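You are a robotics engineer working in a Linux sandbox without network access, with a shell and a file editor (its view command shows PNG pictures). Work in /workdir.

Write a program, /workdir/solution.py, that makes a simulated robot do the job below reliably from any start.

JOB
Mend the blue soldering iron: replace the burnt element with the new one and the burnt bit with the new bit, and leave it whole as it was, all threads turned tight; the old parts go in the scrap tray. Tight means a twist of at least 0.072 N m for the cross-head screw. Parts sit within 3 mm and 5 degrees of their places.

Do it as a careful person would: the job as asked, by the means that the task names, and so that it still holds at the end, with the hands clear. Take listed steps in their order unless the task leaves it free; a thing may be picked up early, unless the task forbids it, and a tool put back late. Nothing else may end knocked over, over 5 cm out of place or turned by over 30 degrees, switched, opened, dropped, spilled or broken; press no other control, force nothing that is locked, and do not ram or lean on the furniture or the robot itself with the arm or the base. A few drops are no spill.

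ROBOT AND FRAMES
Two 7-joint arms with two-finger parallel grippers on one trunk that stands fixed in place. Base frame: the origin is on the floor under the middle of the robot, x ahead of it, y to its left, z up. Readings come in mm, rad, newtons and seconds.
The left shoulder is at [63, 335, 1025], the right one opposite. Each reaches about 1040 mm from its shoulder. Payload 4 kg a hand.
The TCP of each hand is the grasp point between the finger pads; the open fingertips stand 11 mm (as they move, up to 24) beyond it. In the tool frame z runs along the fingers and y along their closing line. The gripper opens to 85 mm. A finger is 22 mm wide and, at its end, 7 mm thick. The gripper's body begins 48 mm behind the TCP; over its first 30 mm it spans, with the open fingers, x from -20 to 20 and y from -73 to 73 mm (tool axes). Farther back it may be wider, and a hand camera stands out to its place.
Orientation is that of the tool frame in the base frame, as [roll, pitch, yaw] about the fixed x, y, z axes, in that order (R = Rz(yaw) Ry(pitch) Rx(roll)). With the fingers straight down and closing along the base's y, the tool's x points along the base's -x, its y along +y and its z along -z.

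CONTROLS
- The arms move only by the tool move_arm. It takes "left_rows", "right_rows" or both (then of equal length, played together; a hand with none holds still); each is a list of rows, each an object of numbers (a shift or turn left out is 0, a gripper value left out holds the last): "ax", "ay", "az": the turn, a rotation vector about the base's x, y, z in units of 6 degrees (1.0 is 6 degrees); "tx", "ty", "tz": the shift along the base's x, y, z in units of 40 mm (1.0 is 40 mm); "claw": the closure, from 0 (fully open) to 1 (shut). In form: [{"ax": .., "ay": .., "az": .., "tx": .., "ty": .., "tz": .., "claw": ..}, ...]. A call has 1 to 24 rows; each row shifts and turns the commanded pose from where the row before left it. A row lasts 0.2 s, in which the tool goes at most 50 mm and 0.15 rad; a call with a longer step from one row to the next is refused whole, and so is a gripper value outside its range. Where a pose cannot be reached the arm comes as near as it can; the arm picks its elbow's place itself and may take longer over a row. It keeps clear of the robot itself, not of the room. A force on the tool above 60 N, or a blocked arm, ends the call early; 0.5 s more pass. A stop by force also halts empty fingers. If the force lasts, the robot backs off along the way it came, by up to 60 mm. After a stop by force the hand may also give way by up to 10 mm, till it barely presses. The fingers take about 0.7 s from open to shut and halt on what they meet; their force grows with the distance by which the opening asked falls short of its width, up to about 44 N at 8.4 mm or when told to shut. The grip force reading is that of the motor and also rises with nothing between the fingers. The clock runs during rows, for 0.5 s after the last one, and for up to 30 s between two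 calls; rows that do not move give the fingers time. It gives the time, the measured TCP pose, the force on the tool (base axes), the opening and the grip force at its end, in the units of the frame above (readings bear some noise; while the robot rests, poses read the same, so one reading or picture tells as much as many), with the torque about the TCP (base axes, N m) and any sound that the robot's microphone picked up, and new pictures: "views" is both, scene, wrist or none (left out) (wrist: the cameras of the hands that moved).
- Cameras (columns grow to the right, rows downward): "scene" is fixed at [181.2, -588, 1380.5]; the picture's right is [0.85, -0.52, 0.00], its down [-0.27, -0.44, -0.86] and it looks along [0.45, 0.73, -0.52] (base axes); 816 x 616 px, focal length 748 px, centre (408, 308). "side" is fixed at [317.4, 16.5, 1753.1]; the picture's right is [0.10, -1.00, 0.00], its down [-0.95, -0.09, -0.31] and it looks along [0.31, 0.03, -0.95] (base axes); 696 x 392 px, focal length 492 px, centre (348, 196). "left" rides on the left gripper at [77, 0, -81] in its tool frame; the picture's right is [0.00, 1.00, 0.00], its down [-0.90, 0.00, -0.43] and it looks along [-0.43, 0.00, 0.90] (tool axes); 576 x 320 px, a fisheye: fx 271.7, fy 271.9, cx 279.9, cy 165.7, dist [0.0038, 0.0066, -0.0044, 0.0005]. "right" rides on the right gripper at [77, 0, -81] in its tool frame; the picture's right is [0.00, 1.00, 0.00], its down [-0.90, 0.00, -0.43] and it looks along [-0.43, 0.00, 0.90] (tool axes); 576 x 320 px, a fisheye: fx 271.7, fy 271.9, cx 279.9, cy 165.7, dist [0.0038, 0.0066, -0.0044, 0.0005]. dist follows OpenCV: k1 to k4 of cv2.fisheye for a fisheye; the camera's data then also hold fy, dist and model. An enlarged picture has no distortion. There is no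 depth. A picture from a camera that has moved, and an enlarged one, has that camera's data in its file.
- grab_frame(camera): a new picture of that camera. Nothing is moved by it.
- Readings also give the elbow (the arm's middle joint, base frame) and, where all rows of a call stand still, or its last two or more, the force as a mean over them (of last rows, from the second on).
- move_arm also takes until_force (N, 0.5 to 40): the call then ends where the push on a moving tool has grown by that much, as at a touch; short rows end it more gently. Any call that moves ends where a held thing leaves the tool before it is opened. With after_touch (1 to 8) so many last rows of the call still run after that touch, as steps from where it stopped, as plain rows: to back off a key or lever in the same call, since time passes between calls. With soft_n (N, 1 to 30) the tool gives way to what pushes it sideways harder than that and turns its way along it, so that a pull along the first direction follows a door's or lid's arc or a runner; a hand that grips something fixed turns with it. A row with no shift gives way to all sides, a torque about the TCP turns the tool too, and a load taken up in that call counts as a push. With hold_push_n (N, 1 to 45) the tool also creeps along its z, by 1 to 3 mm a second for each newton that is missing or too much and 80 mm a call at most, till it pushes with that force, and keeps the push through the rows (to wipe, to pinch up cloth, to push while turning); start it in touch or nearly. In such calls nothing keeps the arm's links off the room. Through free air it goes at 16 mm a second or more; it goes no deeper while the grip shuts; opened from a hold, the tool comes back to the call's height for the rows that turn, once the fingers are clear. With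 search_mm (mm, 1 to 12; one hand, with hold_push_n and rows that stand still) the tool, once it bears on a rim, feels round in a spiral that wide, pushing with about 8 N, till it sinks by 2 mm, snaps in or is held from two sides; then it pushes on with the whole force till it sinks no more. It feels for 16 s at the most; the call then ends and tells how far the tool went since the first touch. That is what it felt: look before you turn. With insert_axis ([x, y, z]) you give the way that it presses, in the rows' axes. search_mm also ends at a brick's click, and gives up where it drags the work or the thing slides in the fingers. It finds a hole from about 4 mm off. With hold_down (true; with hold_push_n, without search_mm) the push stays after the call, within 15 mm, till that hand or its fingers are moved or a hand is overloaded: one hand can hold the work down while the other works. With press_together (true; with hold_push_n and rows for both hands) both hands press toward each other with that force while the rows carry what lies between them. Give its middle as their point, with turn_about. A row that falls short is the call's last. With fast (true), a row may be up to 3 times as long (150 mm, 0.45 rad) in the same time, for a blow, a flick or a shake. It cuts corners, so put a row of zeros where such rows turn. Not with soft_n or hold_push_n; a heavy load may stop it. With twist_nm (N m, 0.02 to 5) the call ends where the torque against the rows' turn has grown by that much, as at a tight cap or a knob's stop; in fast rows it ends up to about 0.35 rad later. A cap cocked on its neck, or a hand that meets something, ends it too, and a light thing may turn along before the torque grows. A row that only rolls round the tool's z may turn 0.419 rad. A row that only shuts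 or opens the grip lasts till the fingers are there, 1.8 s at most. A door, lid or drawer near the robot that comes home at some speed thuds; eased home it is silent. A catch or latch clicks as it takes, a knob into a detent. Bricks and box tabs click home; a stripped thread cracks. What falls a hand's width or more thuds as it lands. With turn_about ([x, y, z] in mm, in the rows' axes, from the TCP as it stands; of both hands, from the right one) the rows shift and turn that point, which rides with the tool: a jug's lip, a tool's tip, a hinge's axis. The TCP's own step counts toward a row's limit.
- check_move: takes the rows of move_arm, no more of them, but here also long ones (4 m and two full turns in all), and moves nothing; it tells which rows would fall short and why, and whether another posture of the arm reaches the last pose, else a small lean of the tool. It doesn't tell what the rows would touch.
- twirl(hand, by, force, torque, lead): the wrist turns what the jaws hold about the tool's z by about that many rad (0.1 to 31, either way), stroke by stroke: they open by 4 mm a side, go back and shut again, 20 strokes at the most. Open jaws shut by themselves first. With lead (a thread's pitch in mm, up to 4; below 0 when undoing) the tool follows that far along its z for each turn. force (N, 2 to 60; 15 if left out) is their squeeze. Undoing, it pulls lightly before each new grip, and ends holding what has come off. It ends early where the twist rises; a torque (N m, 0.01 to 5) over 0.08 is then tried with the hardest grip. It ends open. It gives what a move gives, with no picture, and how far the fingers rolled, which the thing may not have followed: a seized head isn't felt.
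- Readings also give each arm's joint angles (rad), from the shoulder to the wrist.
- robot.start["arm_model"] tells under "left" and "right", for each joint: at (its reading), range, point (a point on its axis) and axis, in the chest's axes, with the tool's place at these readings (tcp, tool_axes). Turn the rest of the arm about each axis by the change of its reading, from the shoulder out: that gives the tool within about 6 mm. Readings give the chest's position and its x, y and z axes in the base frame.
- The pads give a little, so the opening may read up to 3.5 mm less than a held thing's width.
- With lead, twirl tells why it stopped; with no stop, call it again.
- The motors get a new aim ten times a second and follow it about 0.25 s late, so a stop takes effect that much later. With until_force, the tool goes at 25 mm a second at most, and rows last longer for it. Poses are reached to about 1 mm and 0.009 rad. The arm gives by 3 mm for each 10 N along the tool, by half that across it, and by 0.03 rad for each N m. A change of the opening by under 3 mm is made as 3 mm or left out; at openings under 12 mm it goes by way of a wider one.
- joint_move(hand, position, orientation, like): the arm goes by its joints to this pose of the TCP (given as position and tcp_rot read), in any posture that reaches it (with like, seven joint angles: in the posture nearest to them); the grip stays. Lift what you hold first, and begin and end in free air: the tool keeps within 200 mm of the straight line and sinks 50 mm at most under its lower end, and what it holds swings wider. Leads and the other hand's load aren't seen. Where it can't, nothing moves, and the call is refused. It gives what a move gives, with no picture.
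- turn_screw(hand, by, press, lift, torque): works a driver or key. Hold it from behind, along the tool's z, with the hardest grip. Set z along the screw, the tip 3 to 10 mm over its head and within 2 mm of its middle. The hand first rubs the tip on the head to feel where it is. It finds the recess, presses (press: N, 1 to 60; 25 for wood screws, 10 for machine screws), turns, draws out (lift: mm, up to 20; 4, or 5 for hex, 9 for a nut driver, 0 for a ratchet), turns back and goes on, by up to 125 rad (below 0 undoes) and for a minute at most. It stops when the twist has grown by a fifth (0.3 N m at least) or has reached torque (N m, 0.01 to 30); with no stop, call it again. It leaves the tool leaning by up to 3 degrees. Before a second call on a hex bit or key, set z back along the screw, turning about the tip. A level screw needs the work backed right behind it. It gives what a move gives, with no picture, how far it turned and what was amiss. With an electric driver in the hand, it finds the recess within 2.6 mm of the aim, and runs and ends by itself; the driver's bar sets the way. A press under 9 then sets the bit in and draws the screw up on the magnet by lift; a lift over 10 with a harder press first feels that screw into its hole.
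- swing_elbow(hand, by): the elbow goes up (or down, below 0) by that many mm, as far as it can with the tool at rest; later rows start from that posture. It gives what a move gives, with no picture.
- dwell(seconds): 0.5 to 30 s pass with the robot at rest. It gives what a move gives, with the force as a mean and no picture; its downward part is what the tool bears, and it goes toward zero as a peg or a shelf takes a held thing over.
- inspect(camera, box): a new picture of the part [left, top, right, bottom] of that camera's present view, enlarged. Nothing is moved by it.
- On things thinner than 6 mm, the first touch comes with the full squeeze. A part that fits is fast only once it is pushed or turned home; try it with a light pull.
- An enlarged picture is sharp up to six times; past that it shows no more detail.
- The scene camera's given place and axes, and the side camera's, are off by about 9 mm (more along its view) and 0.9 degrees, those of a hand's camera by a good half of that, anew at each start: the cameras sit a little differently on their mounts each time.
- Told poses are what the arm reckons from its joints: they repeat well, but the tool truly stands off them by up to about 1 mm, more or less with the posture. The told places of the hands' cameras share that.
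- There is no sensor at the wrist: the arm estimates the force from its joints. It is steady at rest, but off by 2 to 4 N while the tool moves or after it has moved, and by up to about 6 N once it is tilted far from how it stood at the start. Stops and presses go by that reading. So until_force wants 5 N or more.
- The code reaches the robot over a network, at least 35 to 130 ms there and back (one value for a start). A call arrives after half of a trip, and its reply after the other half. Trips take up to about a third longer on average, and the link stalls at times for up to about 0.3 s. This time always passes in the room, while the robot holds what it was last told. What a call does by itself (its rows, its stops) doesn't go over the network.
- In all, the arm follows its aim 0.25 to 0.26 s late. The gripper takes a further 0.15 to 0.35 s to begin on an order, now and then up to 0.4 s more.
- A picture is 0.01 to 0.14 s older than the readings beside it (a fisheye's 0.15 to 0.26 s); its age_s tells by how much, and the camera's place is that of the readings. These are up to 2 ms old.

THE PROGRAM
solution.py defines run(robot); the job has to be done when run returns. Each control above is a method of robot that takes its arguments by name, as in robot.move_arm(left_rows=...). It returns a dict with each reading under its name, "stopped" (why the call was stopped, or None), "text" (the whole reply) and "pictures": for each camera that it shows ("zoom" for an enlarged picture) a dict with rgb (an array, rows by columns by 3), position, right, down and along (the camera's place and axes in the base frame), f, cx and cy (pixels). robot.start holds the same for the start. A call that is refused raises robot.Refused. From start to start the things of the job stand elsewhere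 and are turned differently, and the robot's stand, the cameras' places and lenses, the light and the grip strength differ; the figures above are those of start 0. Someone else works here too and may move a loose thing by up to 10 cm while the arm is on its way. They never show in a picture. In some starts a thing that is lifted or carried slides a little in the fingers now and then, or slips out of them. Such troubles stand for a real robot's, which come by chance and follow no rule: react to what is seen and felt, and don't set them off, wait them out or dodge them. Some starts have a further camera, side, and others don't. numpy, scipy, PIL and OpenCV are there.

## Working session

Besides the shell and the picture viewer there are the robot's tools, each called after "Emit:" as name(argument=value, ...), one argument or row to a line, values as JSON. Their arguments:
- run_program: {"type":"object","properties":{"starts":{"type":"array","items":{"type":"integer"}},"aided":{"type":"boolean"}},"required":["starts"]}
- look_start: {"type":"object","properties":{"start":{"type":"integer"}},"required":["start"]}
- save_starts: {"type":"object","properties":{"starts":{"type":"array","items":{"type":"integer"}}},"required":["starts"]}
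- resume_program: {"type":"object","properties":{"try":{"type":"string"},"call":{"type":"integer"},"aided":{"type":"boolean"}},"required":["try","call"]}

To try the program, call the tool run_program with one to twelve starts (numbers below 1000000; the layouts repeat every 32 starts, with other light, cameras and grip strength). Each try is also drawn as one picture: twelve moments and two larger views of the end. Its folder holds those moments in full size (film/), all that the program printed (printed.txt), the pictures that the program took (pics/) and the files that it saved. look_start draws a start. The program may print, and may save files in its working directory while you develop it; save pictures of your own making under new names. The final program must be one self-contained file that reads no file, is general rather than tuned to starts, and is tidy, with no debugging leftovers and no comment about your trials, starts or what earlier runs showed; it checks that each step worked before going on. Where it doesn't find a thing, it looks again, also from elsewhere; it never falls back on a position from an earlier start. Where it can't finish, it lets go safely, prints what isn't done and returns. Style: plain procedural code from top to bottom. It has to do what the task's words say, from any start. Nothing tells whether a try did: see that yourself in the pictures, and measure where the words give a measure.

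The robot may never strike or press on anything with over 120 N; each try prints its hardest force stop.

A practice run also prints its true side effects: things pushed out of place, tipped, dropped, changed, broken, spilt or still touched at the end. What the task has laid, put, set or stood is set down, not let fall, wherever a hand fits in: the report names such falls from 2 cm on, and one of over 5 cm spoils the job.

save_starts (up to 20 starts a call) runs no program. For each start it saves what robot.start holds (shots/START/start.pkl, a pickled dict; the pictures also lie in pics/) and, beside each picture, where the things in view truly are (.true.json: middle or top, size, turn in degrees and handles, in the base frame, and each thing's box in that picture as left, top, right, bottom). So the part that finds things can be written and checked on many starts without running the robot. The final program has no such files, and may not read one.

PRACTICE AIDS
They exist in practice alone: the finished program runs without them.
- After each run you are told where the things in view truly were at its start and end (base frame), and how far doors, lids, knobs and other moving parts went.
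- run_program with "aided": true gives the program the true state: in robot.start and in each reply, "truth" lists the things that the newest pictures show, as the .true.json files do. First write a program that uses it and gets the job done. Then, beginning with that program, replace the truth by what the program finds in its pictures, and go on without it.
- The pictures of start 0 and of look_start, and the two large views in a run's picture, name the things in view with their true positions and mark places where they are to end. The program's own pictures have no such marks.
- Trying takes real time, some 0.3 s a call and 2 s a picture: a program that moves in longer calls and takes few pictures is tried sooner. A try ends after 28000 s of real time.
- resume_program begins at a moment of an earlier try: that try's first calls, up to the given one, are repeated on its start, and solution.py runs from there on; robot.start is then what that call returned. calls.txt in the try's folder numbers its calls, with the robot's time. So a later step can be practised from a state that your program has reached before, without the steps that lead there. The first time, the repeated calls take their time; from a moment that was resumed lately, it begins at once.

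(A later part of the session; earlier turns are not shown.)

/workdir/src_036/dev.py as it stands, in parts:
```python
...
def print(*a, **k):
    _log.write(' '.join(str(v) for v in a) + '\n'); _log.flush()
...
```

```bash
cd /workdir && n=$(grep -n "drive (second screw,1)" runs/033_start13/log.txt | head -1 | cut -d: -f1); sed -n "$((n+60)),$((n+110))p" runs/033_start13/log.txt | grep -v "fit#" | sed 's/  */ /g' | cut -c1-220; echo; cat runs/035_start1002/printed.txt; sed -n 120,200p src/dev.py
```

```text
 stroke -> False t 1125.1 TRUE [586.0, 101.0, 885.0] [875.0, 894.0] tilt 0 yaw 111.0
 watch -> 3.60 tip [ -3.98 -0.1 160.85] grip [-1.23 -0.35 -0.13]
 spun tip-head [ 0.55 0.39 -2.85] F [-0.9 0.4 4.5] M [ 0.16 -0.28 -0.16]
 stroke -> False t 1141.7 TRUE [586.0, 101.0, 885.0] [876.0, 895.0] tilt 0 yaw 21.0
 watch -> 4.10 tip [ -2.25 -0.1 160.53] grip [-1.1 -0.35 -0.47]
 spun tip-head [ 0.44 1.76 -2.44] F [0.6 0.8 5.8] M [ 0.15 0.16 -0.14]
 stroke -> False t 1158.2 TRUE [586.0, 101.0, 886.0] [877.0, 896.0] tilt 0 yaw -72.0
 watch -> 4.80 tip [ -3.18 -0.1 160.05] grip [-1.39 -0.35 -0.94]
 spun tip-head [ 0.58 1.37 -2.07] F [ 1.6 -1.3 6.5] M [ 0.25 0.37 -0.22]
 stroke -> False t 1175.4 TRUE [586.0, 101.0, 887.0] [877.0, 896.0] tilt 0 yaw -163.0
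 watch -> 5.30 tip [ -3.47 -0.1 160.33] grip [-1.72 -0.35 -0.66]
 spun tip-head [ 0.45 0.62 -2.84] F [ 0.7 -1.3 4.9] M [ 0.14 0.23 -0.14]
 stroke -> False t 1191.9 TRUE [586.0, 101.0, 887.0] [877.0, 896.0] tilt 0 yaw 117.0
 watch -> 5.60 tip [ -2.54 -0.1 160.06] grip [-1.29 -0.35 -0.94]
 spun tip-head [ 0.94 1.33 -2.76] F [ 2.5 -1.6 4.3] M [0.2 0.57 0.04]
 TEXT move_arm ['heard: thud']
 stroke -> False t 1209.2 TRUE [553.0, 120.0, 887.0] [877.0, 896.0] tilt 0 yaw 131.0

Trouble in tightening the screws: the first screw or the driver's tip is not seen
Trouble in tightening the screws: the first screw or the driver's tip is not seen
Trouble in tightening the screws: the second screw or the driver's tip is not seen
Trouble in tightening the screws: the left hand finds no way to get there
Not done: tightening the screws; fitting the new bit.
trace('take_stations', args=False, after=lambda r, *a: 'lean %.1f' % np.degrees(np.arccos(-r[2, 2])))
trace('confirm')
trace('watch', args=False, after=lambda r, *a: 'tip %s grip %s' % (driver_tip(), place(held['left'][1], (0, 0, 43))))
DROPS = {}
def force_drop(hand, when):
    if state['tag'] == 'survey': return
    key = (int(state['tag']), when)
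    plan = DROPS.get(str([round(v) for v in state['robot'].start['left_position']]), [])
    if hand in held and key in plan:
        plan.remove(key)
        print('FORCED DROP', key, held[hand][0], hf(hand)[0])
        set_fingers(hand, 50); call('dwell', seconds=1)
        if (key[0], 'fake') in plan:
            name = held.pop(hand)[0]; put_on(name, 'iron', screw_seat(name, LOOSE)); park(hand); raise Fake()
        check_grip(hand, 'left the tool')
class Fake(Exception): pass
_gl = grip_and_lift
def grip_and_lift(hand, *a):
    r = _gl(hand, *a)
    state['lifted'] = pose(hand)[0]
    if r: force_drop(hand, 'lift')
    return r
_sg = see_grasp
def see_grasp(hand, *a, **k):
    force_drop(hand, 'route')
    return _sg(hand, *a, **k)
_hunt = hunt
def hunt(name, *p):
    try: _hunt(name, *p)
    finally: print('HUNTED', name, _fmt(things.get(name)), [(t['centre'], t['tilt'], t['yaw']) for t in TRUE.get('cross-head screw' if 'screw' in name else TN.get(name, name), [])])
_dump = dump
def dump():
    _dump(); pickle.dump(FITS, open('F.pkl', 'wb'))
def traced(step):
    def g(*a):
        import traceback
        try: return step(*a)
        except Exception:
            print(traceback.format_exc()[-900:]); dump(); raise
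    return g
def run(robot):
    import traceback, copy
    t0 = time.time()
    state.update(robot=robot, now=robot.start, bench=745.0, mounts=dict.fromkeys(HANDS, MOUNT), calls=0)
    first = 0; lost = []
    if RESUME:
        first = RESUME[1]; s, a, b, c = pickle.load(open('/workdir/runs/%s/cp%d.pkl' % RESUME, 'rb'))
        state.update(s); things.update(a); hosts.update(b); held.update(c)
    else: state['arms'] = robot.start['arm_model']
    try:
        for k, (title, step, args) in enumerate(steps()):
            if k < first or k in SKIP: continue
            if k > LAST: break
            pickle.dump(({k: v for k, v in state.items() if k not in ('robot', 'now', 'first views')}, things, hosts, held), open('cp%d.pkl' % k, 'wb'))
            print('=== step', k, title, 'call', state['calls'], 't', state['now']['time_s'], 'real', int(time.time() - t0))
            state['tag'] = 'survey' if k == 0 else str(k)
            drill = str([round(v) for v in robot.start['left_position']]) in DROPS
            if drill:
                if k == 11 and any('screw' in str(n) for n in lost) or args and args[0] in lost: continue
                if time.time() - t0 > 5000: break
                state['until'] = time.time() + (2000 if k in (2, 11) else 900)
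                try: ok = attempt(title, traced(step), args)
                except Fake: ok = True
                except TimeUp: ok = False; print('TIME UP'); clear_hands()
                state['until'] = 1e18; dump()
                if not ok:
                    print('GAVE UP'); lost.append(args and args[0])
                    if k in (0, 2, 7) or k in (3, 4, 5, 6) and hosts.get(args[0]) == 'iron': break
            elif not attempt(title, traced(step), args): print('GAVE UP'); break
        print('=== END call', state['calls'], 't', state['now']['time_s'], 'real', int(time.time() - t0))
        pickle.dump(({k: v for k, v in state.items() if k not in ('robot', 'now', 'first views')}, things, hosts, held), open('cpend.pkl', 'wb'))
    except Exception:
        print(traceback.format_exc()[-1500:])
    dump()
```

```bash
cd /workdir && cat src/p1.py
```

```text
"""Mend the soldering iron: change its element and its bit.

Lengths are in mm. A pose is a pair (position, rotation matrix). The frame of a
round part has its origin at the part's foot and its z along the part's axis.
"""
import contextlib
import functools
import itertools
import time

import cv2
import numpy as np
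from scipy.ndimage import maximum_filter1d
from scipy.optimize import least_squares
from scipy.spatial.transform import Rotation

X, Y, UP = np.eye(3)
HANDS = ("left", "right")
SIDE = {"left": 1, "right": -1}
BENCH_EDGE = 400        # x of the front edge

# Besides these, state holds the robot, its last reading, its arms' models, the cameras' mounts and the bench's height.
state = {"vain hunts": 0, "dice": np.random.default_rng(0)}
things = {}     # name -> pose in the base frame, as last seen or set down
hosts = {}      # name -> the thing that it sits on or in
held = {}       # hand -> (name, pose in the tool frame)
homes = {}      # name -> the pose that it was first taken from
stations = []   # views of the bench as it was at first


class Failed(Exception):
    """A step did not work."""


class NoWay(Failed):
    """An arm cannot get to a place."""


class Dropped(Failed):
    """A thing has left the fingers; the arguments are its name and the place."""


def kind_of(name):
    return name.split()[-1]


def other_hand(hand):
    return HANDS[hand == "left"]


# ---------------------------------------------------------------- geometry

def unit(v):
    return v / np.linalg.norm(v, axis=-1, keepdims=True)


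def turn(vector):
    return Rotation.from_rotvec(vector).as_matrix()


def turn_between(a, b):
    return Rotation.from_matrix(b @ np.swapaxes(a, -1, -2)).as_rotvec()


def about(axis, degrees):
    return turn(axis * np.radians(degrees))


def heading(degrees):
    return about(UP, degrees) @ X


def bearing(v):
    return np.degrees(np.arctan2(v[1], v[0]))


def join(a, b):
    return a[0] + a[1] @ b[0], a[1] @ b[1]


def invert(a):
    return -a[1].T @ a[0], a[1].T


def place(frame, points):
    return np.asarray(points, float) @ frame[1].T + frame[0]


def shifted(frame, shift):
    return frame[0] + shift, frame[1]


def backed(tool, distance):
    return shifted(tool, -distance * tool[1][:, 2])


def spun(frame, degrees):
    return frame[0], frame[1] @ about(UP, degrees)


def close(a, b, distance, degrees):
    return np.linalg.norm(a[0] - b[0]) < distance and np.linalg.norm(turn_between(a[1], b[1])) < np.radians(degrees)


def stands(frame):
    return frame[1][2, 2] > 0.7


def lies(frame):
    return abs(frame[1][2, 2]) < 0.7


def tool_axes(side, tilt):
    """The tool leans by tilt from straight down, its wrist toward the bearing side, its camera on top."""
    return about(UP, side) @ about(Y, tilt + 180)


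# ---------------------------------------------------------------- readings and plain moves

def call(name, **args):
    reply = getattr(state["robot"], name)(**args)
    if "left_position" in reply:
        state["now"] = reply
    return reply


def reading(hand, name):
    return np.array(state["now"][hand + "_" + name], float)


def pose(hand):
    return reading(hand, "position"), Rotation.from_euler("xyz", reading(hand, "tcp_rot")).as_matrix()


def width(hand):
    return float(reading(hand, "gripper_width"))


def fingertip(opening):
    """How far the fingertips stand beyond the TCP."""
    return np.sqrt(57.5 ** 2 - (opening / 2 - 5.7) ** 2) - 33


def row(shift=(0, 0, 0), spin=(0, 0, 0)):
    values = np.r_[np.asarray(shift) / 40, np.degrees(spin) / 6]
    return dict(zip(("tx", "ty", "tz", "ax", "ay", "az"), values.tolist()))


def check_grip(hand, stopped=None):
    if hand in held and "left the tool" in (stopped or ""):
        set_fingers(hand, 0)
    if hand in held and width(hand) < 3:
        name, grasp = held.pop(hand)
        raise Dropped(name, join(pose(hand), grasp)[0])


def play(hand, rows, **how):
    """Run rows; tell why they were stopped, if they were."""
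    for first in range(0, len(rows), 24):
        stopped = call("move_arm", **{hand + "_rows": rows[first:first + 24]}, **how)["stopped"]
        check_grip(hand, stopped)
        if stopped:
            return stopped
    return None


def shift_by(hand, shift, step=30, **how):
    count = int(np.linalg.norm(shift) / step) + 1
    return play(hand, [row(np.asarray(shift) / count)] * count, **how)


def move_to(hand, goal, step=30, **how):
    start = pose(hand)
    shift, spin = goal[0] - start[0], turn_between(start[1], goal[1])
    count = int(max(np.linalg.norm(shift) / step, np.linalg.norm(spin) / 0.14)) + 1
    return play(hand, [row(shift / count, spin / count)] * count, **how)


def settle(hand, point, goal, within=0.5, tries=4):
    """Nudge the tool until a point of the tool frame is at the goal."""
    for _ in range(tries):
        miss = goal - place(pose(hand), point)
        if np.linalg.norm(miss) < within:
            break
        shift_by(hand, 0.85 * miss)


def set_fingers(hand, opening):
    call("move_arm", **{hand + "_rows": [{"claw": float(np.clip(1 - opening / 85, 0, 1))}]})


# ---------------------------------------------------------------- the arm's model

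def chain(hand, angles):
    """Tool poses, joint points and joint axes for many sets of joint angles."""
    model = state["arms"][hand]
    axes = np.tile(np.array(state["now"]["chest axes"]).T, (len(angles), 1, 1))
    origin = np.tile(state["now"]["chest position"], (len(angles), 1))
    points, hinges = [], []
    for k in range(7):
        point, hinge = np.array(model["point"][k]), unit(np.array(model["axis"][k]))
        points.append(axes @ point + origin)
        hinges.append(axes @ hinge)
        axes = axes @ turn(np.outer(angles[:, k] - model["at"][k], hinge))
        origin = points[-1] - axes @ point
    return (axes @ model["tcp"] + origin, axes @ np.array(model["tool_axes"]).T,
            np.stack(points, 1), np.stack(hinges, 1))


def solve_joints(hand, angles, position, axes, rounds):
    """Damped inverse kinematics; gives the angles, the miss in mm and the nearness to a singular posture."""
    low, high = np.array(state["arms"][hand]["range"]).T
    for _ in range(rounds):
        at, facing, points, hinges = chain(hand, angles)
        miss = np.hstack([(position - at) / 300, turn_between(facing, axes)])
        rates = np.concatenate([np.cross(hinges, at[:, None] - points) / 300, hinges], 2)
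        gram = np.swapaxes(rates, 1, 2) @ rates
        step = (rates @ np.linalg.solve(gram + 1e-3 * np.eye(6), miss[..., None]))[..., 0]
        step /= np.maximum(1, np.abs(step).max(1, keepdims=True) / 0.5)
        angles = np.clip(angles + step, low + 0.06, high - 0.06)
    return angles, 300 * np.linalg.norm(miss, axis=1), np.sqrt(np.abs(np.linalg.eigvalsh(gram)[:, 0]))


def arm_balls(hand, angles, opening):
    """Balls that cover the hand, the gap between its fingers and the forearm: their middles and radii."""
    at, facing, points, _ = chain(hand, angles)
    tip, half = fingertip(opening), opening / 2
    balls = [(77, 0, -100, 25), (50, 0, -125, 25), (0, 0, -70, 25)]
    balls += [(0, 0, z, 40) for z in (-120, -155, -195, -235, -275)] + [(0, 0, -310, 58)]
    for s in (-1, 1):
        balls += [(-43, 9 * s, -92, 12), (-43, 9 * s, -110, 12), (56, 27 * s, -154, 22)]
        balls += [(x, s * (half + y), tip - z, 0) for x in (-11, 11) for y, z in ((0, 2), (7, 2), (10, 18), (16, 38))]
        balls += [(x, s * half * share, tip - 2, 0) for x in (-11, 11) for share in (0.2, 0.5, 0.75)]
        balls += [(0, s * (half + 12), tip - 55, 17), (0, s * (half / 3 + 40), -63, 21)]
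    balls = np.array(balls)
    middles = at[:, None] + balls[:, :3] @ np.swapaxes(facing, 1, 2)
    forearm = [points[:, 5] + (points[:, 3] - points[:, 5]) * f for f in (0.2, 0.4, 0.6, 0.8, 1)]
    return np.concatenate([middles, np.stack(forearm, 1)], 1), np.r_[balls[:, 3], [55] * 5]


def gaps(middles, radii, skip=(), bench=True):
    """The room that each ball has from the bench and from the known things on it."""
    room = middles[..., 2] - (state["bench"] if bench else 0)
    for name, frame in things.items():
        if name in skip:
            continue
        for a, b, radius, top in BULK[kind_of(name)]:
            a, b = place(frame, [a, b])
            run = (b - a)[:2]
            off = middles[..., :2] - a[:2]
            off = off - np.clip(off @ run / (run @ run + 1e-9), 0, 1)[..., None] * run
            out, over = np.linalg.norm(off, axis=-1) - radius, middles[..., 2] - max(a[2], b[2]) - top
            room = np.minimum(room, np.hypot(np.maximum(out, 0), np.maximum(over, 0))
                              + np.minimum(np.maximum(out, over), 0))
    return room - radii


def load_balls(hand, angles):
    """Balls that cover what the hand holds, even if it has swung a little between the fingers."""
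    if hand not in held:
        return np.empty((len(angles), 0, 3)), np.empty(0)
    name, grasp = held[hand]
    at, facing, _, _ = chain(hand, angles)
    balls = np.array([(*end, radius) for a, b, radius, _ in BULK[kind_of(name)] for end in np.linspace(a, b, 5)])
    middles = place(grasp, balls[:, :3])
    return at[:, None] + middles @ np.swapaxes(facing, 1, 2), balls[:, 3] + 0.1 * np.linalg.norm(middles, axis=1)


def clearance(hand, angles, opening, skip=(), loaded=False):
    """The least room of the arm, and if loaded of what it holds, in each posture."""
    middles, radii = arm_balls(hand, angles, opening)
    room = (gaps(middles, radii, skip) - np.minimum(radii, 30) / 3).min(1)
    middles, radii = middles[:, radii > 20], radii[radii > 20]
    if loaded and hand in held:
        load = load_balls(hand, angles)
        room = np.minimum(room, gaps(*load, skip).min(1))
        middles, radii = np.concatenate([middles, load[0]], 1), np.r_[radii, load[1]]
    other = other_hand(hand)
    posture = reading(other, "joint angles")[None]
    for theirs, their_radii in (arm_balls(other, posture, width(other)), load_balls(other, posture)):
        apart = np.linalg.norm(middles[:, :, None] - theirs[0], axis=-1) - radii[:, None] - their_radii
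        room = np.minimum(room, apart.min((1, 2), initial=1e3) - 10)
    return room


def over_trunk(hand, angles):
    """How far the elbow or the wrist comes over the trunk, where the arm refuses to go."""
    return np.maximum(415 - np.linalg.norm(chain(hand, angles)[2][:, 3:, :2] - (-300, 0), axis=2).min(1), 0)


def rate_routes(hand, routes, opening, skip=(), near=None):
    """For each route, a list of tool poses: its cost and the best posture to begin it in.

    Postures like the present one, or like near, are preferred; the more so for carrying a load between them.
    """
    weight = 0.8 if hand in held or near is not None else 0.3
    here = reading(hand, "joint angles") if near is None else near
    seeds = [here] + [[here[0] / 2, 0.6, 0, 1.5, roll, pitch, spin]
                      for roll, pitch in ((0, 1), (0, -0.6), (1.5, 1), (-1.5, 1)) for spin in (-2, 0, 2)]
    positions = np.repeat([[p for p, _ in route] for route in routes], len(seeds), 0)
    axes = np.repeat([[a for _, a in route] for route in routes], len(seeds), 0)
    low, high = np.array(state["arms"][hand]["range"]).T
    first = angles = solve_joints(hand, np.tile(seeds, (len(routes), 1)), positions[:, 0], axes[:, 0], 20)[0]
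    worst = np.zeros(len(angles))
    for k in range(positions.shape[1]):
        angles, miss, ease = solve_joints(hand, angles, positions[:, k], axes[:, k], 5)
        margin = np.minimum(angles - low, high - angles).min(1)
        room = clearance(hand, angles, opening, skip)
        worst = np.maximum(worst, 10 * np.maximum(miss - 0.5, 0) + 20 * np.maximum(0.3 - margin, 0)
                           + 60 * np.maximum(0.12 - ease, 0) + 10 * np.maximum(0.5 - room, 0)
                           + 0.15 * np.maximum(12 - room, 0) + np.maximum(np.abs(angles[:, 2]) - 0.8, 0)
                           + 0.12 * over_trunk(hand, angles))
    cost = (worst + weight * np.abs(first - here).max(1)).reshape(len(routes), -1)
    return cost.min(1), first.reshape(len(routes), -1, 7)[np.arange(len(routes)), cost.argmin(1)]


def ways_between(hand, ends, attempt):
    """Ways from one posture to another, as lists of postures: the direct one, raised ones, then random ones."""
    if attempt < 2:
        yield ends
    dice, line = np.random.default_rng(attempt), chain(hand, ends)[0]
    raised = (100, 0), (160, 0), (220, 0), (290, 0), (290, 80), (360, 60), (360, 160)
    detours = [(count, height, back, straight, 0) for height, back in raised[2 * max(attempt - 1, 0):]
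               for count, straight in ((2, 0), (4, 0), (5, 1))]
    detours += [(4 + k % 2, *dice.uniform((150, -60, 0), (400, 180, 1)), 0.25) for k in range(80)]
    for count, height, back, straight, scatter in detours:
        knots = (np.linspace(*ends, count)
                 + scatter * dice.normal(size=(count, 7)) * np.r_[0.3, [1] * (count - 2), 0.3][:, None])
        at, facing, points, _ = chain(hand, knots)
        at += straight * (np.linspace(*line, count) - at)
        at += back * unit((points[:, 1] - at) * (1, 1, 0))
        at[:, 2] = np.maximum(at[:, 2], state["bench"] + height)
        yield np.vstack([ends[0], solve_joints(hand, knots, at, facing, 10)[0], ends[1]])


def stray(points):
    """How far a way leads out of the bench's middle, or high over it; loads are carried low and clear of the edges."""
    low = np.min([points[0], points[-1], (BENCH_EDGE + 90, -380, 0)], 0)
    high = np.max([points[0], points[-1], (750, 380, state["bench"] + 220)], 0)
    return np.linalg.norm((points - np.clip(points, low, high)) * (1, 1, 0.2), axis=1).max()


def plan_way(hand, goal, attempt):
    """Postures up to the goal on the first way that has enough room; near its ends less will do."""
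    ends = np.array([reading(hand, "joint angles"), goal])
    end_rooms = clearance(hand, ends, width(hand), loaded=True) - 2
    best = -np.inf, -np.inf, None
    for way in ways_between(hand, ends, attempt):
        postures = np.vstack([np.linspace(a, b, 25) for a, b in zip(way, way[1:])])
        points, rooms = chain(hand, postures)[0], clearance(hand, postures, width(hand), loaded=True)
        wanted = (end_rooms + 0.2 * np.linalg.norm(points[:, None] - points[[0, -1]], axis=2)).min(1)
        merit = min((rooms - np.minimum(wanted, 25)).min(), 0) - (hand in held) * max(stray(points) - 15, 0) / 30
        merit -= max(over_trunk(hand, postures).max() - over_trunk(hand, ends).max() - 10, 0) / 20
        best = max(best, (merit, rooms.min(), way), key=lambda each: each[0])
        if merit == 0:
            break
    _, room, way = best
    if room < min(*end_rooms, 3):
        return []
    stride = (0.7 if hand in held else 1) / (1 + attempt % 2)       # only short steps keep to the planned way
    return [angles for a, b in zip(way, way[1:])
            for angles in np.linspace(a, b, int(np.ceil(np.abs(b - a).max() / stride - 0.005)) + 1)[1:]]


def joint_step(hand, angles):
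    """Go by the joints to a posture nearby; tell whether the arm got there."""
    at, facing, _, _ = chain(hand, angles[None])
    try:
        stopped = call("joint_move", hand=hand, position=at[0].tolist(), like=angles.tolist(),
                       orientation=Rotation.from_matrix(facing[0]).as_euler("xyz").tolist())["stopped"]
    except state["robot"].Refused:
        return False
    check_grip(hand, stopped)
    return not stopped


def travel(hand, goal):
    """Go to a posture, on another way if need be; tell whether the arm got there."""
    for attempt in range(5):
        if np.abs(reading(hand, "joint angles") - goal).max() < 0.005:
            return True
        way = plan_way(hand, goal, attempt)
        if way and all(joint_step(hand, angles) for angles in way):
            return True
    return False


def begin_route(hand, routes, opening, skip=(), extra=0, near=None, limit=12):
    """Choose the best of the routes, go to its first pose and give its number."""
    costs, postures = rate_routes(hand, routes, opening, skip, near)
    for best in np.argsort(costs + extra)[:3]:
        if costs[best] < limit and travel(hand, postures[best]):
            return best
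    raise NoWay("the %s hand finds no way to get there" % hand)


def park(hand):
    if np.linalg.norm(pose(hand)[0] - (380, 430 * SIDE[hand], state["bench"] + 380)) < 20:
        return
    begin_route(hand, [[(np.array([380, 430 * SIDE[hand], state["bench"] + 380]), tool_axes(side, 10))]
                       for side in (120, 180, 240)], width(hand))
```

```bash
cd /workdir && cat src/p3.py src/p4.py | head -330
```

```text
# ---------------------------------------------------------------- pictures

MOUNT = np.array([77.0, 0, -81]), about(Y, -25.42) @ about(UP, 90)


def snap(hand, box):
    """An enlarged picture from a hand's camera, taken at rest."""
    time.sleep(0.3)
    picture = call("inspect", camera=hand, box=[int(v) for v in box])["pictures"]["zoom"]
    return {"hand": hand, "tool": pose(hand), "posture": reading(hand, "joint angles"), "opening": width(hand),
            "box": box, "rgb": picture["rgb"], "f": picture["f"],
            "centre": np.array([picture["cx"], picture["cy"]]) - 0.5}


def look(hand, point, reach):
    """A picture of all that lies within reach of a point."""
    seen = place(invert(join(pose(hand), state["mounts"][hand])), point)
    aside = np.hypot(*seen[:2]) + 1e-6
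    middle = 272 * np.arctan2(aside, seen[2]) * seen[:2] / aside + (280, 166)
    half = np.clip(272 * reach / np.linalg.norm(seen), 27, 159)
    middle = np.clip(middle, (half + 90, half), (470 - half, 320 - half))
    return snap(hand, np.r_[middle - half, middle + half])


def camera(view):
    return join(view["tool"], state["mounts"][view["hand"]])


def project(view, points):
    seen = place(invert(camera(view)), points)
    return seen[..., :2] / np.maximum(seen[..., 2:], 1) * view["f"] + view["centre"]


def on_level(view, pixels, height):
    """Where the rays through pixels come down to a height."""
    eye, facing = camera(view)
    ways = np.concatenate([(pixels - view["centre"]) / view["f"], np.ones_like(pixels[..., :1])], -1) @ facing.T
    return eye + ways * (height - eye[2]) / np.minimum(ways[..., 2:], -0.01)


# ---------------------------------------------------------------- fitting shapes to pictures

@functools.lru_cache(None)
def sample_shape(kind, spacing):
    """Points and tangents on a shape's edges; heights, radii and slopes on its round wall."""
    shape = SHAPES[kind]
    points, tangents, wall = [np.empty((0, 3))], [np.empty((0, 3))], [np.empty((0, 3))]
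    for x, y, z, radius in shape.get("rims", []) + (shape.get("details", []) if spacing < 4 else []):
        angles = np.linspace(0, 2 * np.pi, int(6 * radius / spacing + 12 / max(spacing, 2)), endpoint=False)
        out = np.c_[np.cos(angles), np.sin(angles), 0 * angles]
        points.append(out * radius + (x, y, z))
        tangents.append(np.cross(UP, out))
    for a, b in np.array(shape.get("edges", ()), float):
        points.append(np.linspace(a, b, 2 * int(np.linalg.norm(b - a) / spacing) + 3)[1::2])
        tangents.append(unit(b - a) + 0 * points[-1])
    profile = np.array(shape.get("profile", ()), float)
    for a, b in zip(profile, profile[1:]):
        if b[0] - a[0] > 2.5:
            steps = np.linspace(a, b, 2 * int((b[0] - a[0] + 4) / spacing) + 3)[1::2]
            wall.append(np.c_[steps, np.full(len(steps), (b[1] - a[1]) / (b[0] - a[0]))])
    return np.vstack(points), np.vstack(tangents), np.vstack(wall).T


def outline(view, kind, positions, axes, spacing):
    """For many poses of a shape: the points of its edges and silhouette, their pixels and the lines' normals there."""
    points, tangents, (z, radius, slope) = sample_shape(kind, spacing)
    eye = ((camera(view)[0] - positions)[:, None] @ axes)[:, 0]
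    cosine = (radius - slope * (z - eye[:, 2:])) / np.hypot(eye[:, :1], eye[:, 1:2])
    points, tangents = [np.tile(points, (len(eye), 1, 1))], [np.tile(tangents, (len(eye), 1, 1))]
    for sign in (-1, 1):
        angle = np.arctan2(eye[:, 1:2], eye[:, :1]) + sign * np.arccos(np.clip(cosine, -1, 1))
        out = np.stack([np.cos(angle), np.sin(angle), 0 * angle], -1)
        points.append(out * radius[:, None] + z[:, None] * UP)
        tangents.append((out * slope[:, None] + UP) * (np.abs(cosine) < 0.9)[..., None])
    points = np.concatenate(points, 1) @ np.swapaxes(axes, 1, 2) + positions[:, None]
    pixels = project(view, points)
    along = project(view, points + np.concatenate(tangents, 1) @ np.swapaxes(axes, 1, 2)) - pixels
    return points, pixels, along[..., ::-1] * (1, -1) / (np.linalg.norm(along, axis=-1, keepdims=True) + 1e-6)


def behind_fingers(view, points):
    start = place(invert(view["tool"]), points)
    way = state["mounts"][view["hand"]][0] - start
    tip, half = fingertip(view["opening"]), view["opening"] / 2
    hidden = np.zeros(points.shape[:-1], bool)
    for low, high in (((-11.6, half + 1, tip - 39), (11.6, half + 9, tip - 1)),
                      ((-11.6, half + 8, tip - 39), (11.6, half + 17, tip - 7)),
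                      ((-21, half + 1, -90), (21, 76, tip - 39)),
                      ((-38, 0, -120), (38, 45, -55))):
        for mirror in ((1, 1, 1), (1, -1, 1)):
            cuts = (np.array([low, high])[:, None] * mirror - start.reshape(-1, 3)) / (way.reshape(-1, 3) + 1e-9)
            hidden |= (np.maximum(cuts.min(0).max(1), 0) < np.minimum(cuts.max(0).min(1), 1)).reshape(hidden.shape)
    return hidden


def behind_part(view, points, kind, frame):
    if kind in ("rack", "spares"):
        return (np.abs(place(invert(frame), points)) < (68, 24, 21.5)).all(1)
    if "profile" not in SHAPES[kind]:
        return np.zeros(len(points), bool)
    z, radius = np.array(SHAPES[kind]["profile"], float).T
    start = place(invert(frame), points)
    way = place(invert(frame), camera(view)[0]) - start
    nearest = np.maximum(-(start * way)[:, :2].sum(1) / (way * way)[:, :2].sum(1), 0.003)
    shares = np.c_[(z - start[:, 2:]) / way[:, 2:], nearest]
    limit = np.c_[np.tile(radius, (len(points), 1)), np.interp(start[:, 2] + nearest * way[:, 2], z, radius, 0, 0)]
    out = np.linalg.norm(start[:, None, :2] + shares[..., None] * way[:, None, :2], axis=-1)
    return ((out < limit - 0.3) & (shares > 0.002) & (shares < 1)).any(1)


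def sample(image, pixels):
    flat = np.resize(np.clip(pixels, -9, 9999).astype(np.float32), (pixels.size // 2000 + 1, 1000, 2))
    values = cv2.remap(image, flat, None, cv2.INTER_LINEAR).reshape(-1, image.shape[2])
    return values[:pixels.size // 2].reshape(pixels.shape[:-1] + image.shape[2:])


def doubled(normals):
    return np.stack([normals[..., 0] ** 2 - normals[..., 1] ** 2, 2 * normals[..., 0] * normals[..., 1]], -1)


def blurred(view, blur):
    return cv2.GaussianBlur(view["rgb"].astype(np.float32), (0, 0), float(np.clip(blur, 1, 15)))


def edge_map(view, blur):
    """The direction of the picture's edges as a doubled angle, at a blur of so many pixels."""
    blur = 1.4 ** round(np.log(np.clip(blur, 1, 15)) / np.log(1.4))
    if blur not in view:
        gy, gx = np.gradient(np.sqrt(blurred(view, blur) + 10) * blur, axis=(0, 1))
        view[blur] = (np.dstack([(gx * gx - gy * gy).sum(2), 2 * (gx * gy).sum(2)])
                      / ((gx * gx + gy * gy).sum(2, keepdims=True) + 0.5))
    return view[blur]


def carried(parts, frame):
    """The parts, moved as one body till the first has that pose."""
    return [(parts[0][0], frame)] + [(kind, join(frame, join(invert(parts[0][1]), own))) for kind, own in parts[1:]]


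def fit(views, parts, spread, move):
    """Better a move of the parts, so that their outline lies on the edges in the views; gives what refine gives."""
    origin = parts[0][1]
    others = [(kind_of(name), frame) for name, frame in things.items()]
    others += [(kind_of(name), join(pose(hand), grasp)) for hand, (name, grasp) in held.items()
               if kind_of(name) not in dict(parts)]
    others = [(kind, frame) for kind, frame in others
              if all(kind != k or np.linalg.norm(frame[0] - f[0]) > 25 for k, f in parts)]
    for reach in np.geomspace(1.5, 0.35, 6):
        frame = join(origin, (move[:3], turn(move[3:])))
        moved = carried(parts, frame)
        rates, offsets, weights, scales, shares = [], [], [], [], []
        for view in views:
            lines = [outline(view, kind, f[0][None], f[1][None], 1.5) for kind, f in moved]
            points, pixels, normals = (np.vstack([line[k][0] for line in lines]) for k in range(3))
            shown = normals.any(1) & (pixels > 5).all(1) & (pixels < np.array(view["rgb"].shape[1::-1]) - 6).all(1)
            if parts[0][0] != "pad":
                shown &= ~behind_fingers(view, points)
            for kind, f in moved + others:
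                shown &= ~behind_part(view, points, kind, f)
            points, pixels, normals = points[shown], pixels[shown], normals[shown]
            if len(points) < 8:
                continue
            eye, facing = camera(view)
            zoom = view["f"] / ((points - eye) @ facing[:, 2])
            push = np.c_[normals, -((pixels - view["centre"]) * normals).sum(1) / view["f"]] @ facing.T
            offset, weight = nearest_edges(view, pixels, normals, max(2, reach * zoom.mean()))
            rates.append(np.c_[push @ origin[1], np.cross(points - frame[0], push) @ origin[1]])
            offsets.append(offset / zoom)
            weights.append(weight)
            scales.append(np.maximum(0.2, 0.8 / zoom))
            # Lines that overlap count once.
            shares.append(1 / (np.linalg.norm(pixels[:, None] - pixels, axis=2) < 0.8 * zoom).sum(1))
        if not rates:
            return origin, 0
        rates, offsets, weights, scales, shares = map(np.concatenate, (rates, offsets, weights, scales, shares))
        step = np.zeros(6)
        for scale in np.geomspace(reach, reach / 4, 5):
            trust = weights / (1 + ((offsets - rates @ step) / np.maximum(scale, scales)) ** 2) ** 2 / (4 * scales) ** 2
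            step = np.linalg.solve(rates.T @ (rates * trust[:, None]) + np.diag(spread ** -2),
                                   rates.T @ (trust * offsets) - move / spread ** 2)
        move = move + step
    agree = (shares * weights) @ (np.abs(offsets - rates @ step) < 1.5 * scales)
    return join(origin, (move[:3], turn(move[3:]))), agree / max(shares.sum() + 10, 0.25 * len(shown))


def nearest_edges(view, pixels, normals, reach):
    """How far the best edge lies from each pixel along its normal, and how clear it is."""
    image, edges = blurred(view, 1), edge_map(view, 1)
    steps = np.arange(-reach - 1, reach + 1.01, 0.5)
    across = pixels[:, None] + normals[:, None] * steps[:, None]
    cut = sum(sample(image, across + k * normals[:, None, ::-1] * (1, -1)) for k in (-1.5, 0, 1.5)) / 3
    slope = np.linalg.norm(cut[:, 2:] - cut[:, :-2], axis=2) / np.sqrt(cut[:, 1:-1].mean(2) + 10)
    peak = (slope[:, 1:-1] >= slope[:, 2:]) & (slope[:, 1:-1] > slope[:, :-2])
    merit = np.sqrt(slope[:, 1:-1]) * peak * np.exp(-(steps[2:-2] / reach) ** 2)
    best, each = merit.argmax(1) + 1, np.arange(len(pixels))
    a, b, c = (slope[each, best + k] for k in (-1, 0, 1))
    offset = steps[best + 1] + np.clip(0.25 * (a - c) / np.minimum(a - 2 * b + c, -1e-6), -0.25, 0.25)
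    straight = (unit(sample(edges, across[each, best + 1]) + 1e-9) * doubled(normals)).sum(1) > 0.7
    return offset, np.clip(b / 0.8, 0, 1) * peak.any(1) * straight


def rate_poses(views, parts, positions, axes, slack, spacing):
    """How well edges run along the parts' outlines, to within slack, for many poses of the first part."""
    score = np.zeros(len(positions))
    for view in views:
        seen = np.flatnonzero((np.abs(project(view, positions) - 288) < 288 + 1e9 * (len(positions) < 999)).all(1))
        for some in np.array_split(seen, len(seen) // 3000 + 1) if len(seen) else ():
            edges = edge_map(view, 0.6 * slack * view["f"]
                             / np.linalg.norm(positions[seen[::50]] - camera(view)[0], axis=1).mean())
            for kind, (offset, turned) in carried(parts, (np.zeros(3), np.eye(3))):
                _, pixels, normals = outline(view, kind, positions[some] + axes[some] @ offset,
                                             axes[some] @ turned, spacing)
                score[some] += (sample(edges, pixels) * doubled(normals)).sum((1, 2))
    return score


def refine(views, parts, spread):
    """Move parts as one body, by about spread (mm and degrees, in the first part's axes), onto the edges in the views.

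    Gives the first part's pose and the share of the visible outline that lies on edges.
    """
    origin, dice = parts[0][1], np.random.default_rng(0)
    spread = np.maximum(spread, 1e-3) * np.repeat([1, np.pi / 180], 3)
    moves, stride = np.zeros((1, 6)), 1.0
    for slack in np.geomspace(max(spread[:3].max() / 2, 0.6), 0.5, 3):
        moves = np.vstack([moves, moves[dice.integers(len(moves), size=500)] + dice.normal(size=(500, 6)) * stride])
        shifts, turns = np.split(moves * spread, 2, 1)
        score = rate_poses(views, parts, place(origin, shifts), origin[1] @ turn(turns), slack, max(3, 2 * slack))
        moves = moves[np.argsort(0.01 * score.max() * (moves ** 2).sum(1) - score)[:15]]
        stride *= 0.4
    return fit(views, parts, spread, moves[0] * spread)


def rate_colour(views, points, colour, blur):
    """Above 0 where the views mostly show that colour."""
    score = np.zeros(len(points))
    for view in views:
        rgb = sample(blurred(view, blur * view["f"] / np.linalg.norm(points - camera(view)[0], axis=1).mean()),
                     project(view, points))
        off = np.linalg.norm(-np.diff(np.log(rgb + 5)) - COLOURS[colour][:2], axis=1) / COLOURS[colour][2]
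        score += np.maximum(1 - off ** 2, -0.3) * (rgb.min(1) > 0) * ~behind_fingers(view, points)
    return score


def changes(before, view):
    """Where a view shows something that an earlier one from the same pose did not, the known things aside."""
    pixels = np.dstack(np.meshgrid(*map(np.arange, view["rgb"].shape[1::-1])))
    earlier = project(before, on_level(view, pixels, state["bench"]))
    now, then = np.log(blurred(view, 1) + 10), np.log(sample(blurred(before, 1), earlier) + 10)
    then += np.median(now - then, (0, 1))
    then += cv2.GaussianBlur(np.clip(now - then, -0.15, 0.15), (0, 0), 10)      # shade and glare
    slack = np.ones((5, 5))
    new = np.maximum(now - cv2.dilate(then, slack), cv2.erode(then, slack) - now).max(2) > 0.1
    unmoved = [name for name in TOPS.keys() & things.keys() if close(things[name], state["first places"][name], 6, 4)]
    levels = np.array([on_level(view, pixels[2::4, 2::4], state["bench"] + rise)
                       for rise in np.linspace(2, 16, 24) ** 2])
    off_iron = levels - things["iron"][0]
    known = gaps(levels, 0, unmoved + group("iron") + ["leaflet"], bench=False) < 2
    known |= (np.linalg.norm(off_iron[..., :2], axis=-1) < 34) & (off_iron[..., 2] > -20)
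    known = known.any(0) | behind_fingers(view, levels[0]) | (levels[0, ..., 0] < BENCH_EDGE)
    known = cv2.resize(cv2.dilate(known.astype(np.uint8), np.ones((3, 3))), new.shape[::-1])
    return (new & (known == 0) & (earlier > 5).all(2)
            & (earlier < np.array(new.shape[::-1]) - 6).all(2)).astype(np.uint8)


def rate_change(clue, points):
    """1 for the points that lie where a view, the clue, shows something new, else 0."""
    if not clue:
        return np.ones(points.shape[:-1])
    return sample(np.float32(cv2.dilate(clue["changes"], np.ones((7, 7))))[..., None], project(clue, points))[..., 0]


@functools.lru_cache(None)
def screw_surface():
    """Points on a screw, about its middle; their normals; and whether they are on the thread."""
    profile = np.array([(0, 0), (0, 2.4), (9.5, 2.4), (9.5, 4.5), (18, 4.5), (19, 3.5), (19, 2.8), (16, 0)])
    out = np.array([heading(degrees) for degrees in range(0, 360, 5)])
    rings = [(z, radius, *unit(b - a)) for a, b in zip(profile, profile[1:])
             for z, radius in np.linspace(a, b, int(3 * np.linalg.norm(b - a)) + 2)]
    z, radius, rise, spread = np.repeat(rings, len(out), 0).T[..., None]
    out = np.tile(out, (len(rings), 1))
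    return out * radius + (z - 9.5) * UP, out * rise - spread * UP, ((z < 9.5) & (rise > 0)).ravel()


def screw_image(axes, way):
    """How grey a screw looks from a direction, cast on the level of its middle at a pixel to the mm; and its mask."""
    points, normals, thread = screw_surface()
    points, halfway = points @ axes.T, unit(way + UP) @ axes
    facing = normals @ halfway
    facing[thread] = np.hypot(np.maximum(facing[thread], 0), 0.9 * halfway[2])
    grey = np.clip((facing - 0.6) / 0.3, -0.25, 1) * np.where(thread, 0.72, 1)
    order = np.argsort(points @ way)
    columns, rows = np.clip(2 * (points - np.outer(points[:, 2], way / way[2]))[order, :2] + 41, 0, 81).astype(int).T
    image = np.zeros((82, 82, 2), np.float32)
    image[rows, columns] = np.c_[grey[order], np.ones_like(grey)]
    image, cover = cv2.split(cv2.resize(cv2.GaussianBlur(image, (0, 0), 1.2), (41, 41), interpolation=cv2.INTER_AREA))
    return image, cv2.dilate((cover > 0.3).astype(np.uint8), cv2.getStructuringElement(cv2.MORPH_ELLIPSE, (9, 9)))


def match_screw(views, grid, free):
    """The likeliest pose of a loose screw on the free places of a grid, and its quality.

    Its edges are too faint to go by: only the faces that mirror the ceiling are grey, the others mirror the bench.
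    """
    inner, found = np.s_[20:-20, 20:-20], []
    for tilt, height, yaws in ((0, 9.5, [0]), (180, 9.5, [0]), (90, 4.5, range(0, 360, 6))):
        middles = grid + height * UP
        greys = [np.sqrt(sample(blurred(view, 1), project(view, middles))) @ np.float32((-0.6, 0, 1)) for view in views]
        for axes in (about(UP, yaw) @ about(Y, tilt) for yaw in yaws):
            score = 0
            for view, grey in zip(views, greys):
                image, mask = screw_image(axes, unit(camera(view)[0] - grid.mean((0, 1))))
                match = cv2.matchTemplate(grey, image, cv2.TM_CCOEFF_NORMED, mask=mask)
                score += np.where(np.abs(match) < 0.99, match, 0) * (free & (grey != 0))[inner]
            found.append((score.max() / len(views) - 0.15, middles[inner].reshape(-1, 3)[score.argmax()], axes))
    quality, middle, axes = max(found, key=lambda each: each[0])
    axes = axes if abs(axes[2, 2]) < 0.7 else about(Y, 180)     # upright, it is gripped low whichever end is up
    return (middle - 9.5 * axes[:, 2], axes), quality


def refine_loose(views, parts, spread):
    """Refine the pose of a thing that rests on the bench, turning it about its middle.

    A lying bit's flanks mirror the bench, so its edges at a coarser blur count for its quality too.
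    """
    kind, frame = parts[0]
    body = [("pivot", join(frame, (np.array(SHAPES[kind]["spot"]), np.eye(3)))), *parts]
    pivot, quality = refine(views, body, spread)
```

```bash
cd /workdir && n=$(grep -n "drive (second screw,1)" runs/033_start13/log.txt | head -1 | cut -d: -f1); sed -n "$((n+110)),$((n+130))p" runs/033_start13/log.txt | sed 's/  */ /g' | cut -c1-220; cat runs/044_start1008/pics/258_zoom.json; grep -n "screw" src/p2.py | head -20; cat mk.sh
```

```text
 fit#194 v [551] ['screw'] q 0.12 d [0.01 0.02 0. ] [-0.05 0.06 -0. ]
 fit#195 v [551] ['pivot', 'driver'] q 0.56 d [ 0.05 -0. -0.04] [ 0. -0.05 0. ]
 fit#196 v [551] ['pivot', 'driver'] q 0.57 d [ 0.13 -0. -0.03] [ 0. -0.09 0. ]
 fit#197 v [552] ['screw'] q 0.02 d [-0.01 0. -0. ] [-0.01 -0.02 0. ]
 fit#198 v [552] ['screw'] q 0.17 d [-0.01 0.03 0. ] [-0.04 -0.02 -0. ]
 fit#199 v [552] ['screw'] q 0.13 d [-0.03 0.06 0. ] [-0.11 -0.01 0. ]
 fit#200 v [552] ['pivot', 'driver'] q 0.53 d [ 0.25 -0. 0.03] [ 0. -0.13 0. ]
 fit#201 v [552] ['pivot', 'driver'] q 0.53 d [ 0.31 -0. 0.03] [ 0. -0.16 0. ]
Traceback (most recent call last):
 File "solution.py", line 1841, in g
 try: return step(*a)
 ~~~~^^^^
 File "solution.py", line 1568, in drive_all
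 elif drive(waiting[0], way):
 ~~~~~^^^^^^^^^^^^^^^^^
 File "solution.py", line 1802, in drive
 return _drive(name, way)
 File "solution.py", line 1746, in g
 try: r = f(*a, **k)
 ~^^^^^^^^^
 File "solution.py", line 1535, in drive
{"position": [580.5, -33.3, 999.3], "right": [0.9851, 0.1718, -0.0005], "down": [0.1042, -0.6001, -0.7932], "along": [-0.1367, 0.7812, -0.6091], "f": 1060.3, "cx": 307.2, "cy": 447.6, "age_s": 0.217}22:    "screw": {"profile": [(0, 2.5), (9.5, 2.5), (9.5, 4.5), (19, 4.5)],
52:SMALL = ("screw", "bit")
53:THICKNESS = {"screw": 9, "bit": 8, "element": 18, "driver": 27}
56:    "screw": [((0, 0, 3), (0, 0, 15), 4.5, 4)],
#!/bin/bash
# usage: mk.sh LAST "SKIP" "RESUME"
cd /workdir
cat src/p[1-9].py src/dev.py > solution.py
cat drops.py >> solution.py; echo "LAST=${1:-99}; SKIP=[${2}]; RESUME=${3:-None}" >> solution.py
python -c "import ast;ast.parse(open('/workdir/solution.py').read())" && wc -l solution.py
```

```bash
cd /workdir && cp solution.py final_044.py && cat > probe_look.py <<'EOF'
import numpy as np, time
def run(robot):
    s = robot.start
    print({k: s[k] for k in s if k.startswith('left_') or k in ('time_s', 'stopped')})
    print(s['text'][-400:] if 'text' in s else '')
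    r = robot.inspect(camera='right', box=[215, 75, 345, 205])
    for t in r.get('truth') or []:
        if 'screw' in t['name']: print(t)
    r = robot.dwell(seconds=0.5)
    print({k: r[k] for k in r if k.startswith('left_')})
    for k in range(8):
        r = robot.move_arm(left_rows=[{'tz': 2.2 / 40}])
        print(k, r['stopped'], r['left_position'], r['left_wrist_force'], r['left_moment'], [l for l in r['text'].split('\n') if 'heard' in l])
        time.sleep(0.3)
        r = robot.inspect(camera='right', box=[215, 75, 345, 205])
        for t in r.get('truth') or []:
            if 'screw' in t['name'] and t['centre'][0] < 570: print('   ', t['name'], t['centre'], t.get('tilt'), t.get('yaw'))
EOF
cp probe_look.py solution.py
for r in 1005 1006 1007; do awk '{d=$2-p; p=$2; if (d>4.9 && $4=="move_arm" && $1<520) printf "%s:%.1f ", $1, d}' runs/044_start$r/calls.txt; echo; echo; done
```

```text
168:5.4 170:5.4 176:5.4 179:5.5 184:5.4 187:5.5 192:5.4 195:5.4 201:5.4 204:5.4 209:5.4 212:5.5 217:5.4 220:5.5 225:5.5 228:5.4 233:5.9 236:5.4 268:5.4 271:5.4 276:5.4 279:5.5 285:5.4 288:5.4 293:5.5 296:5.5 301:5.4 304:5.4 310:5.4 313:5.4 319:5.5 322:5.4 329:5.5 332:5.5 339:8.5 342:5.4 373:5.4 376:5.4 381:5.4 384:5.4 389:5.4 392:5.5 398:5.4 401:5.4 407:5.4 410:5.4 415:5.4 418:5.4 423:5.4 425:5.4 430:5.4 432:5.4 438:5.5 440:5.5 

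172:5.5 175:5.4 181:5.4 184:5.5 190:5.4 193:5.5 198:5.4 200:5.4 205:5.4 207:5.4 212:5.4 214:5.4 219:5.4 221:5.4 226:5.4 228:5.4 233:5.4 236:5.4 266:5.4 268:5.4 274:5.4 277:5.4 283:5.4 286:5.5 293:5.4 296:6.1 301:5.4 304:5.4 309:5.4 312:5.4 319:5.4 322:5.4 328:5.4 331:5.4 336:6.2 339:5.4 371:5.3 374:5.3 379:5.4 382:5.3 388:5.4 391:5.4 396:5.4 399:5.4 404:5.4 407:5.4 412:5.4 415:5.4 420:5.4 423:5.4 429:5.4 432:5.4 437:7.0 440:5.4 487:5.1 

164:5.7 167:5.6 174:5.7 176:5.6 181:5.7 183:5.6 188:5.6 190:5.6 197:5.6 199:5.6 205:5.7 207:5.6 214:5.6 216:5.6 221:5.7 224:5.6 231:5.7 234:5.6 263:5.6 266:5.7 272:5.6 275:5.6 281:5.6 284:5.6 289:5.7 292:5.7 298:5.6 301:5.7 308:5.6 311:5.6 317:5.7 320:5.6 325:5.6 328:5.6 333:5.6 336:5.8 368:5.5 371:5.6 376:5.5 379:5.6 384:5.5 387:5.5 393:5.5 396:5.5 402:5.5 405:5.8 411:5.5 414:5.6 420:5.5 423:5.6 429:5.5 432:5.5 437:5.5 440:5.6 
```

Emit:
resume_program(
  try="044_start1008",
  call=226,
  aided=true,
)

```text
start 1008: the program ran to its end; ended at 473 s after 18 calls; force stops 0; side effects: bay screwdriver is still touched; picture: runs/045_start1008/film.png
truly, at the start (base frame, mm): new element middle [433.0, 223.0, 760.0], turned 81.0 degrees; new bit middle [522.0, 296.0, 777.0], turned -74.0 degrees; cross-head screw middle [586.0, 101.0, 882.0], turned -90.0 degrees; cross-head screw middle [586.0, 139.0, 882.0], turned -90.0 degrees; cross-head screw middle [553.0, 120.0, 882.0], turned -90.0 degrees; burnt element middle [575.0, 120.0, 918.0], turned -90.0 degrees; burnt bit middle [575.0, 120.0, 977.0], turned -90.0 degrees; iron scrap top [641.0, -285.0, 744.0], turned -107.0 degrees; cross screwdriver middle [461.0, -32.0, 755.0], turned 94.0 degrees; screw block middle [536.0, -80.0, 751.0],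 turned -95.0 degrees; scrap tray middle [641.0, -285.0, 752.0], turned -107.0 degrees
truly, at the end (base frame, mm): new element middle [433.0, 223.0, 760.0], turned 81.0 degrees; new bit middle [522.0, 296.0, 777.0], turned -74.0 degrees; cross-head screw middle [586.0, 101.0, 882.0], turned -90.0 degrees; cross-head screw middle [586.0, 139.0, 882.0], turned -90.0 degrees; cross-head screw middle [553.0, 120.0, 887.0], turned 130.0 degrees; burnt element middle [575.0, 120.0, 918.0], turned -90.0 degrees; burnt bit middle [633.0, -309.0, 748.0], turned -107.0 degrees; iron scrap top [642.0, -285.0, 744.0], turned -106.0 degrees; cross screwdriver middle [553.0, 120.0, 1009.0], turned 126.0 degrees; screw block middle [536.0, -80.0, 751.0], turned -95.0 degrees; leaflet middle [888.0, 41.0, 873.0], turned -91.0 degrees; spares block middle [510.0, 339.0, 751.0], turned -74.0 degrees; white mains cord middle [742.0, 292.0, 745.0]; scrap tray middle [642.0, -285.0, 752.0], turned -106.0 degrees
'tilt': 0, 'foot_top_z': [877.0, 896.0]}
{'name': 'cross screwdriver', 'centre': [553.0, 121.0, 996.0], 'size': [204.0, 34.0, 31.0], 'yaw': 126.0, 'tilt': 85, 'foot_top_z': [893.0, 1099.0], 'handles': [[556.0, 116.0, 1052.0]]}
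{'name': 'screw block', 'centre': [536.0, -80.0, 751.0], 'size': [160.0, 50.0, 22.0], 'yaw': -95.0, 'tilt': 0, 'foot_top_z': [740.0, 762.0]}
{'left_position': [556.3, 115.8, 1057.2], 'left_tcp_rot': [-3.142, 0.0, 2.18], 'left_wrist_force': [0.3, 1.1, 5.8], 'left_mean force': [0.31, 1.04, 5.81], 'left_moment': [0.01, -0.01, -0.08], 'left_gripper_width': 32.3, 'left_gripper_force': 38.2, 'left_joint angles': [0.733, 0.613, 0.675, 1.063, -0.368, 1.576, -2.335], 'left_elbow': [246.9, 171.2, 1367.0]}
0 None [556.5, 115.8, 1057.2] [0.9, 0.9, 1.4] [-0.04, -0.1, -0.08] []
    cross-head screw [553.0, 120.0, 887.0] 0 129.0
    cross screwdriver [553.0, 120.0, 996.0] 85 126.0
    screw block [536.0, -80.0, 751.0] 0 -95.0
1 None [556.3, 115.8, 1057.5] [0.5, 1.0, -0.7] [0.0, -0.15, -0.06] []
    cross-head screw [553.0, 120.0, 887.0] 0 131.0
    cross screwdriver [553.0, 121.0, 996.0] 85 127.0
    screw block [536.0, -80.0, 751.0] 0 -95.0
2 None [556.5, 116.0, 1059.7] [0.4, 1.0, -1.0] [0.02, -0.19, -0.06] []
    cross-head screw [553.0, 120.0, 887.0] 0 130.0
    cross screwdriver [553.0, 120.0, 998.0] 85 127.0
    screw block [536.0, -80.0, 751.0] 0 -95.0
3 None [556.7, 115.8, 1061.5] [0.1, 1.1, -0.8] [0.04, -0.2, -0.11] []
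    cross-head screw [553.0, 120.0, 887.0] 0 130.0
    cross screwdriver [553.0, 120.0, 1000.0] 85 126.0
    screw block [536.0, -80.0, 751.0] 0 -95.0
4 None [556.5, 115.8, 1063.7] [-0.1, 1.2, -1.2] [0.01, -0.21, -0.09] []
    cross-head screw [553.0, 120.0, 887.0] 0 130.0
    cross screwdriver [553.0, 120.0, 1003.0] 85 126.0
    screw block [536.0, -80.0, 751.0] 0 -95.0
5 None [556.3, 115.9, 1066.5] [0.2, 1.9, -0.9] [-0.16, -0.2, -0.04] []
    cross-head screw [553.0, 120.0, 887.0] 0 130.0
    cross screwdriver [553.0, 120.0, 1005.0] 85 127.0
    screw block [536.0, -80.0, 751.0] 0 -95.0
6 None [556.6, 115.8, 1068.5] [0.5, 2.0, -1.4] [-0.15, -0.2, -0.04] []
    cross-head screw [553.0, 120.0, 887.0] 0 130.0
    cross screwdriver [553.0, 120.0, 1007.0] 85 126.0
    screw block [536.0, -80.0, 751.0] 0 -95.0
7 None [556.7, 115.8, 1070.6] [0.4, 2.0, -1.1] [-0.19, -0.19, -0.15] []
    cross-head screw [553.0, 120.0, 887.0] 0 130.0
    cross screwdriver [553.0, 120.0, 1009.0] 85 126.0
    screw block [536.0, -80.0, 751.0] 0 -95.0
```

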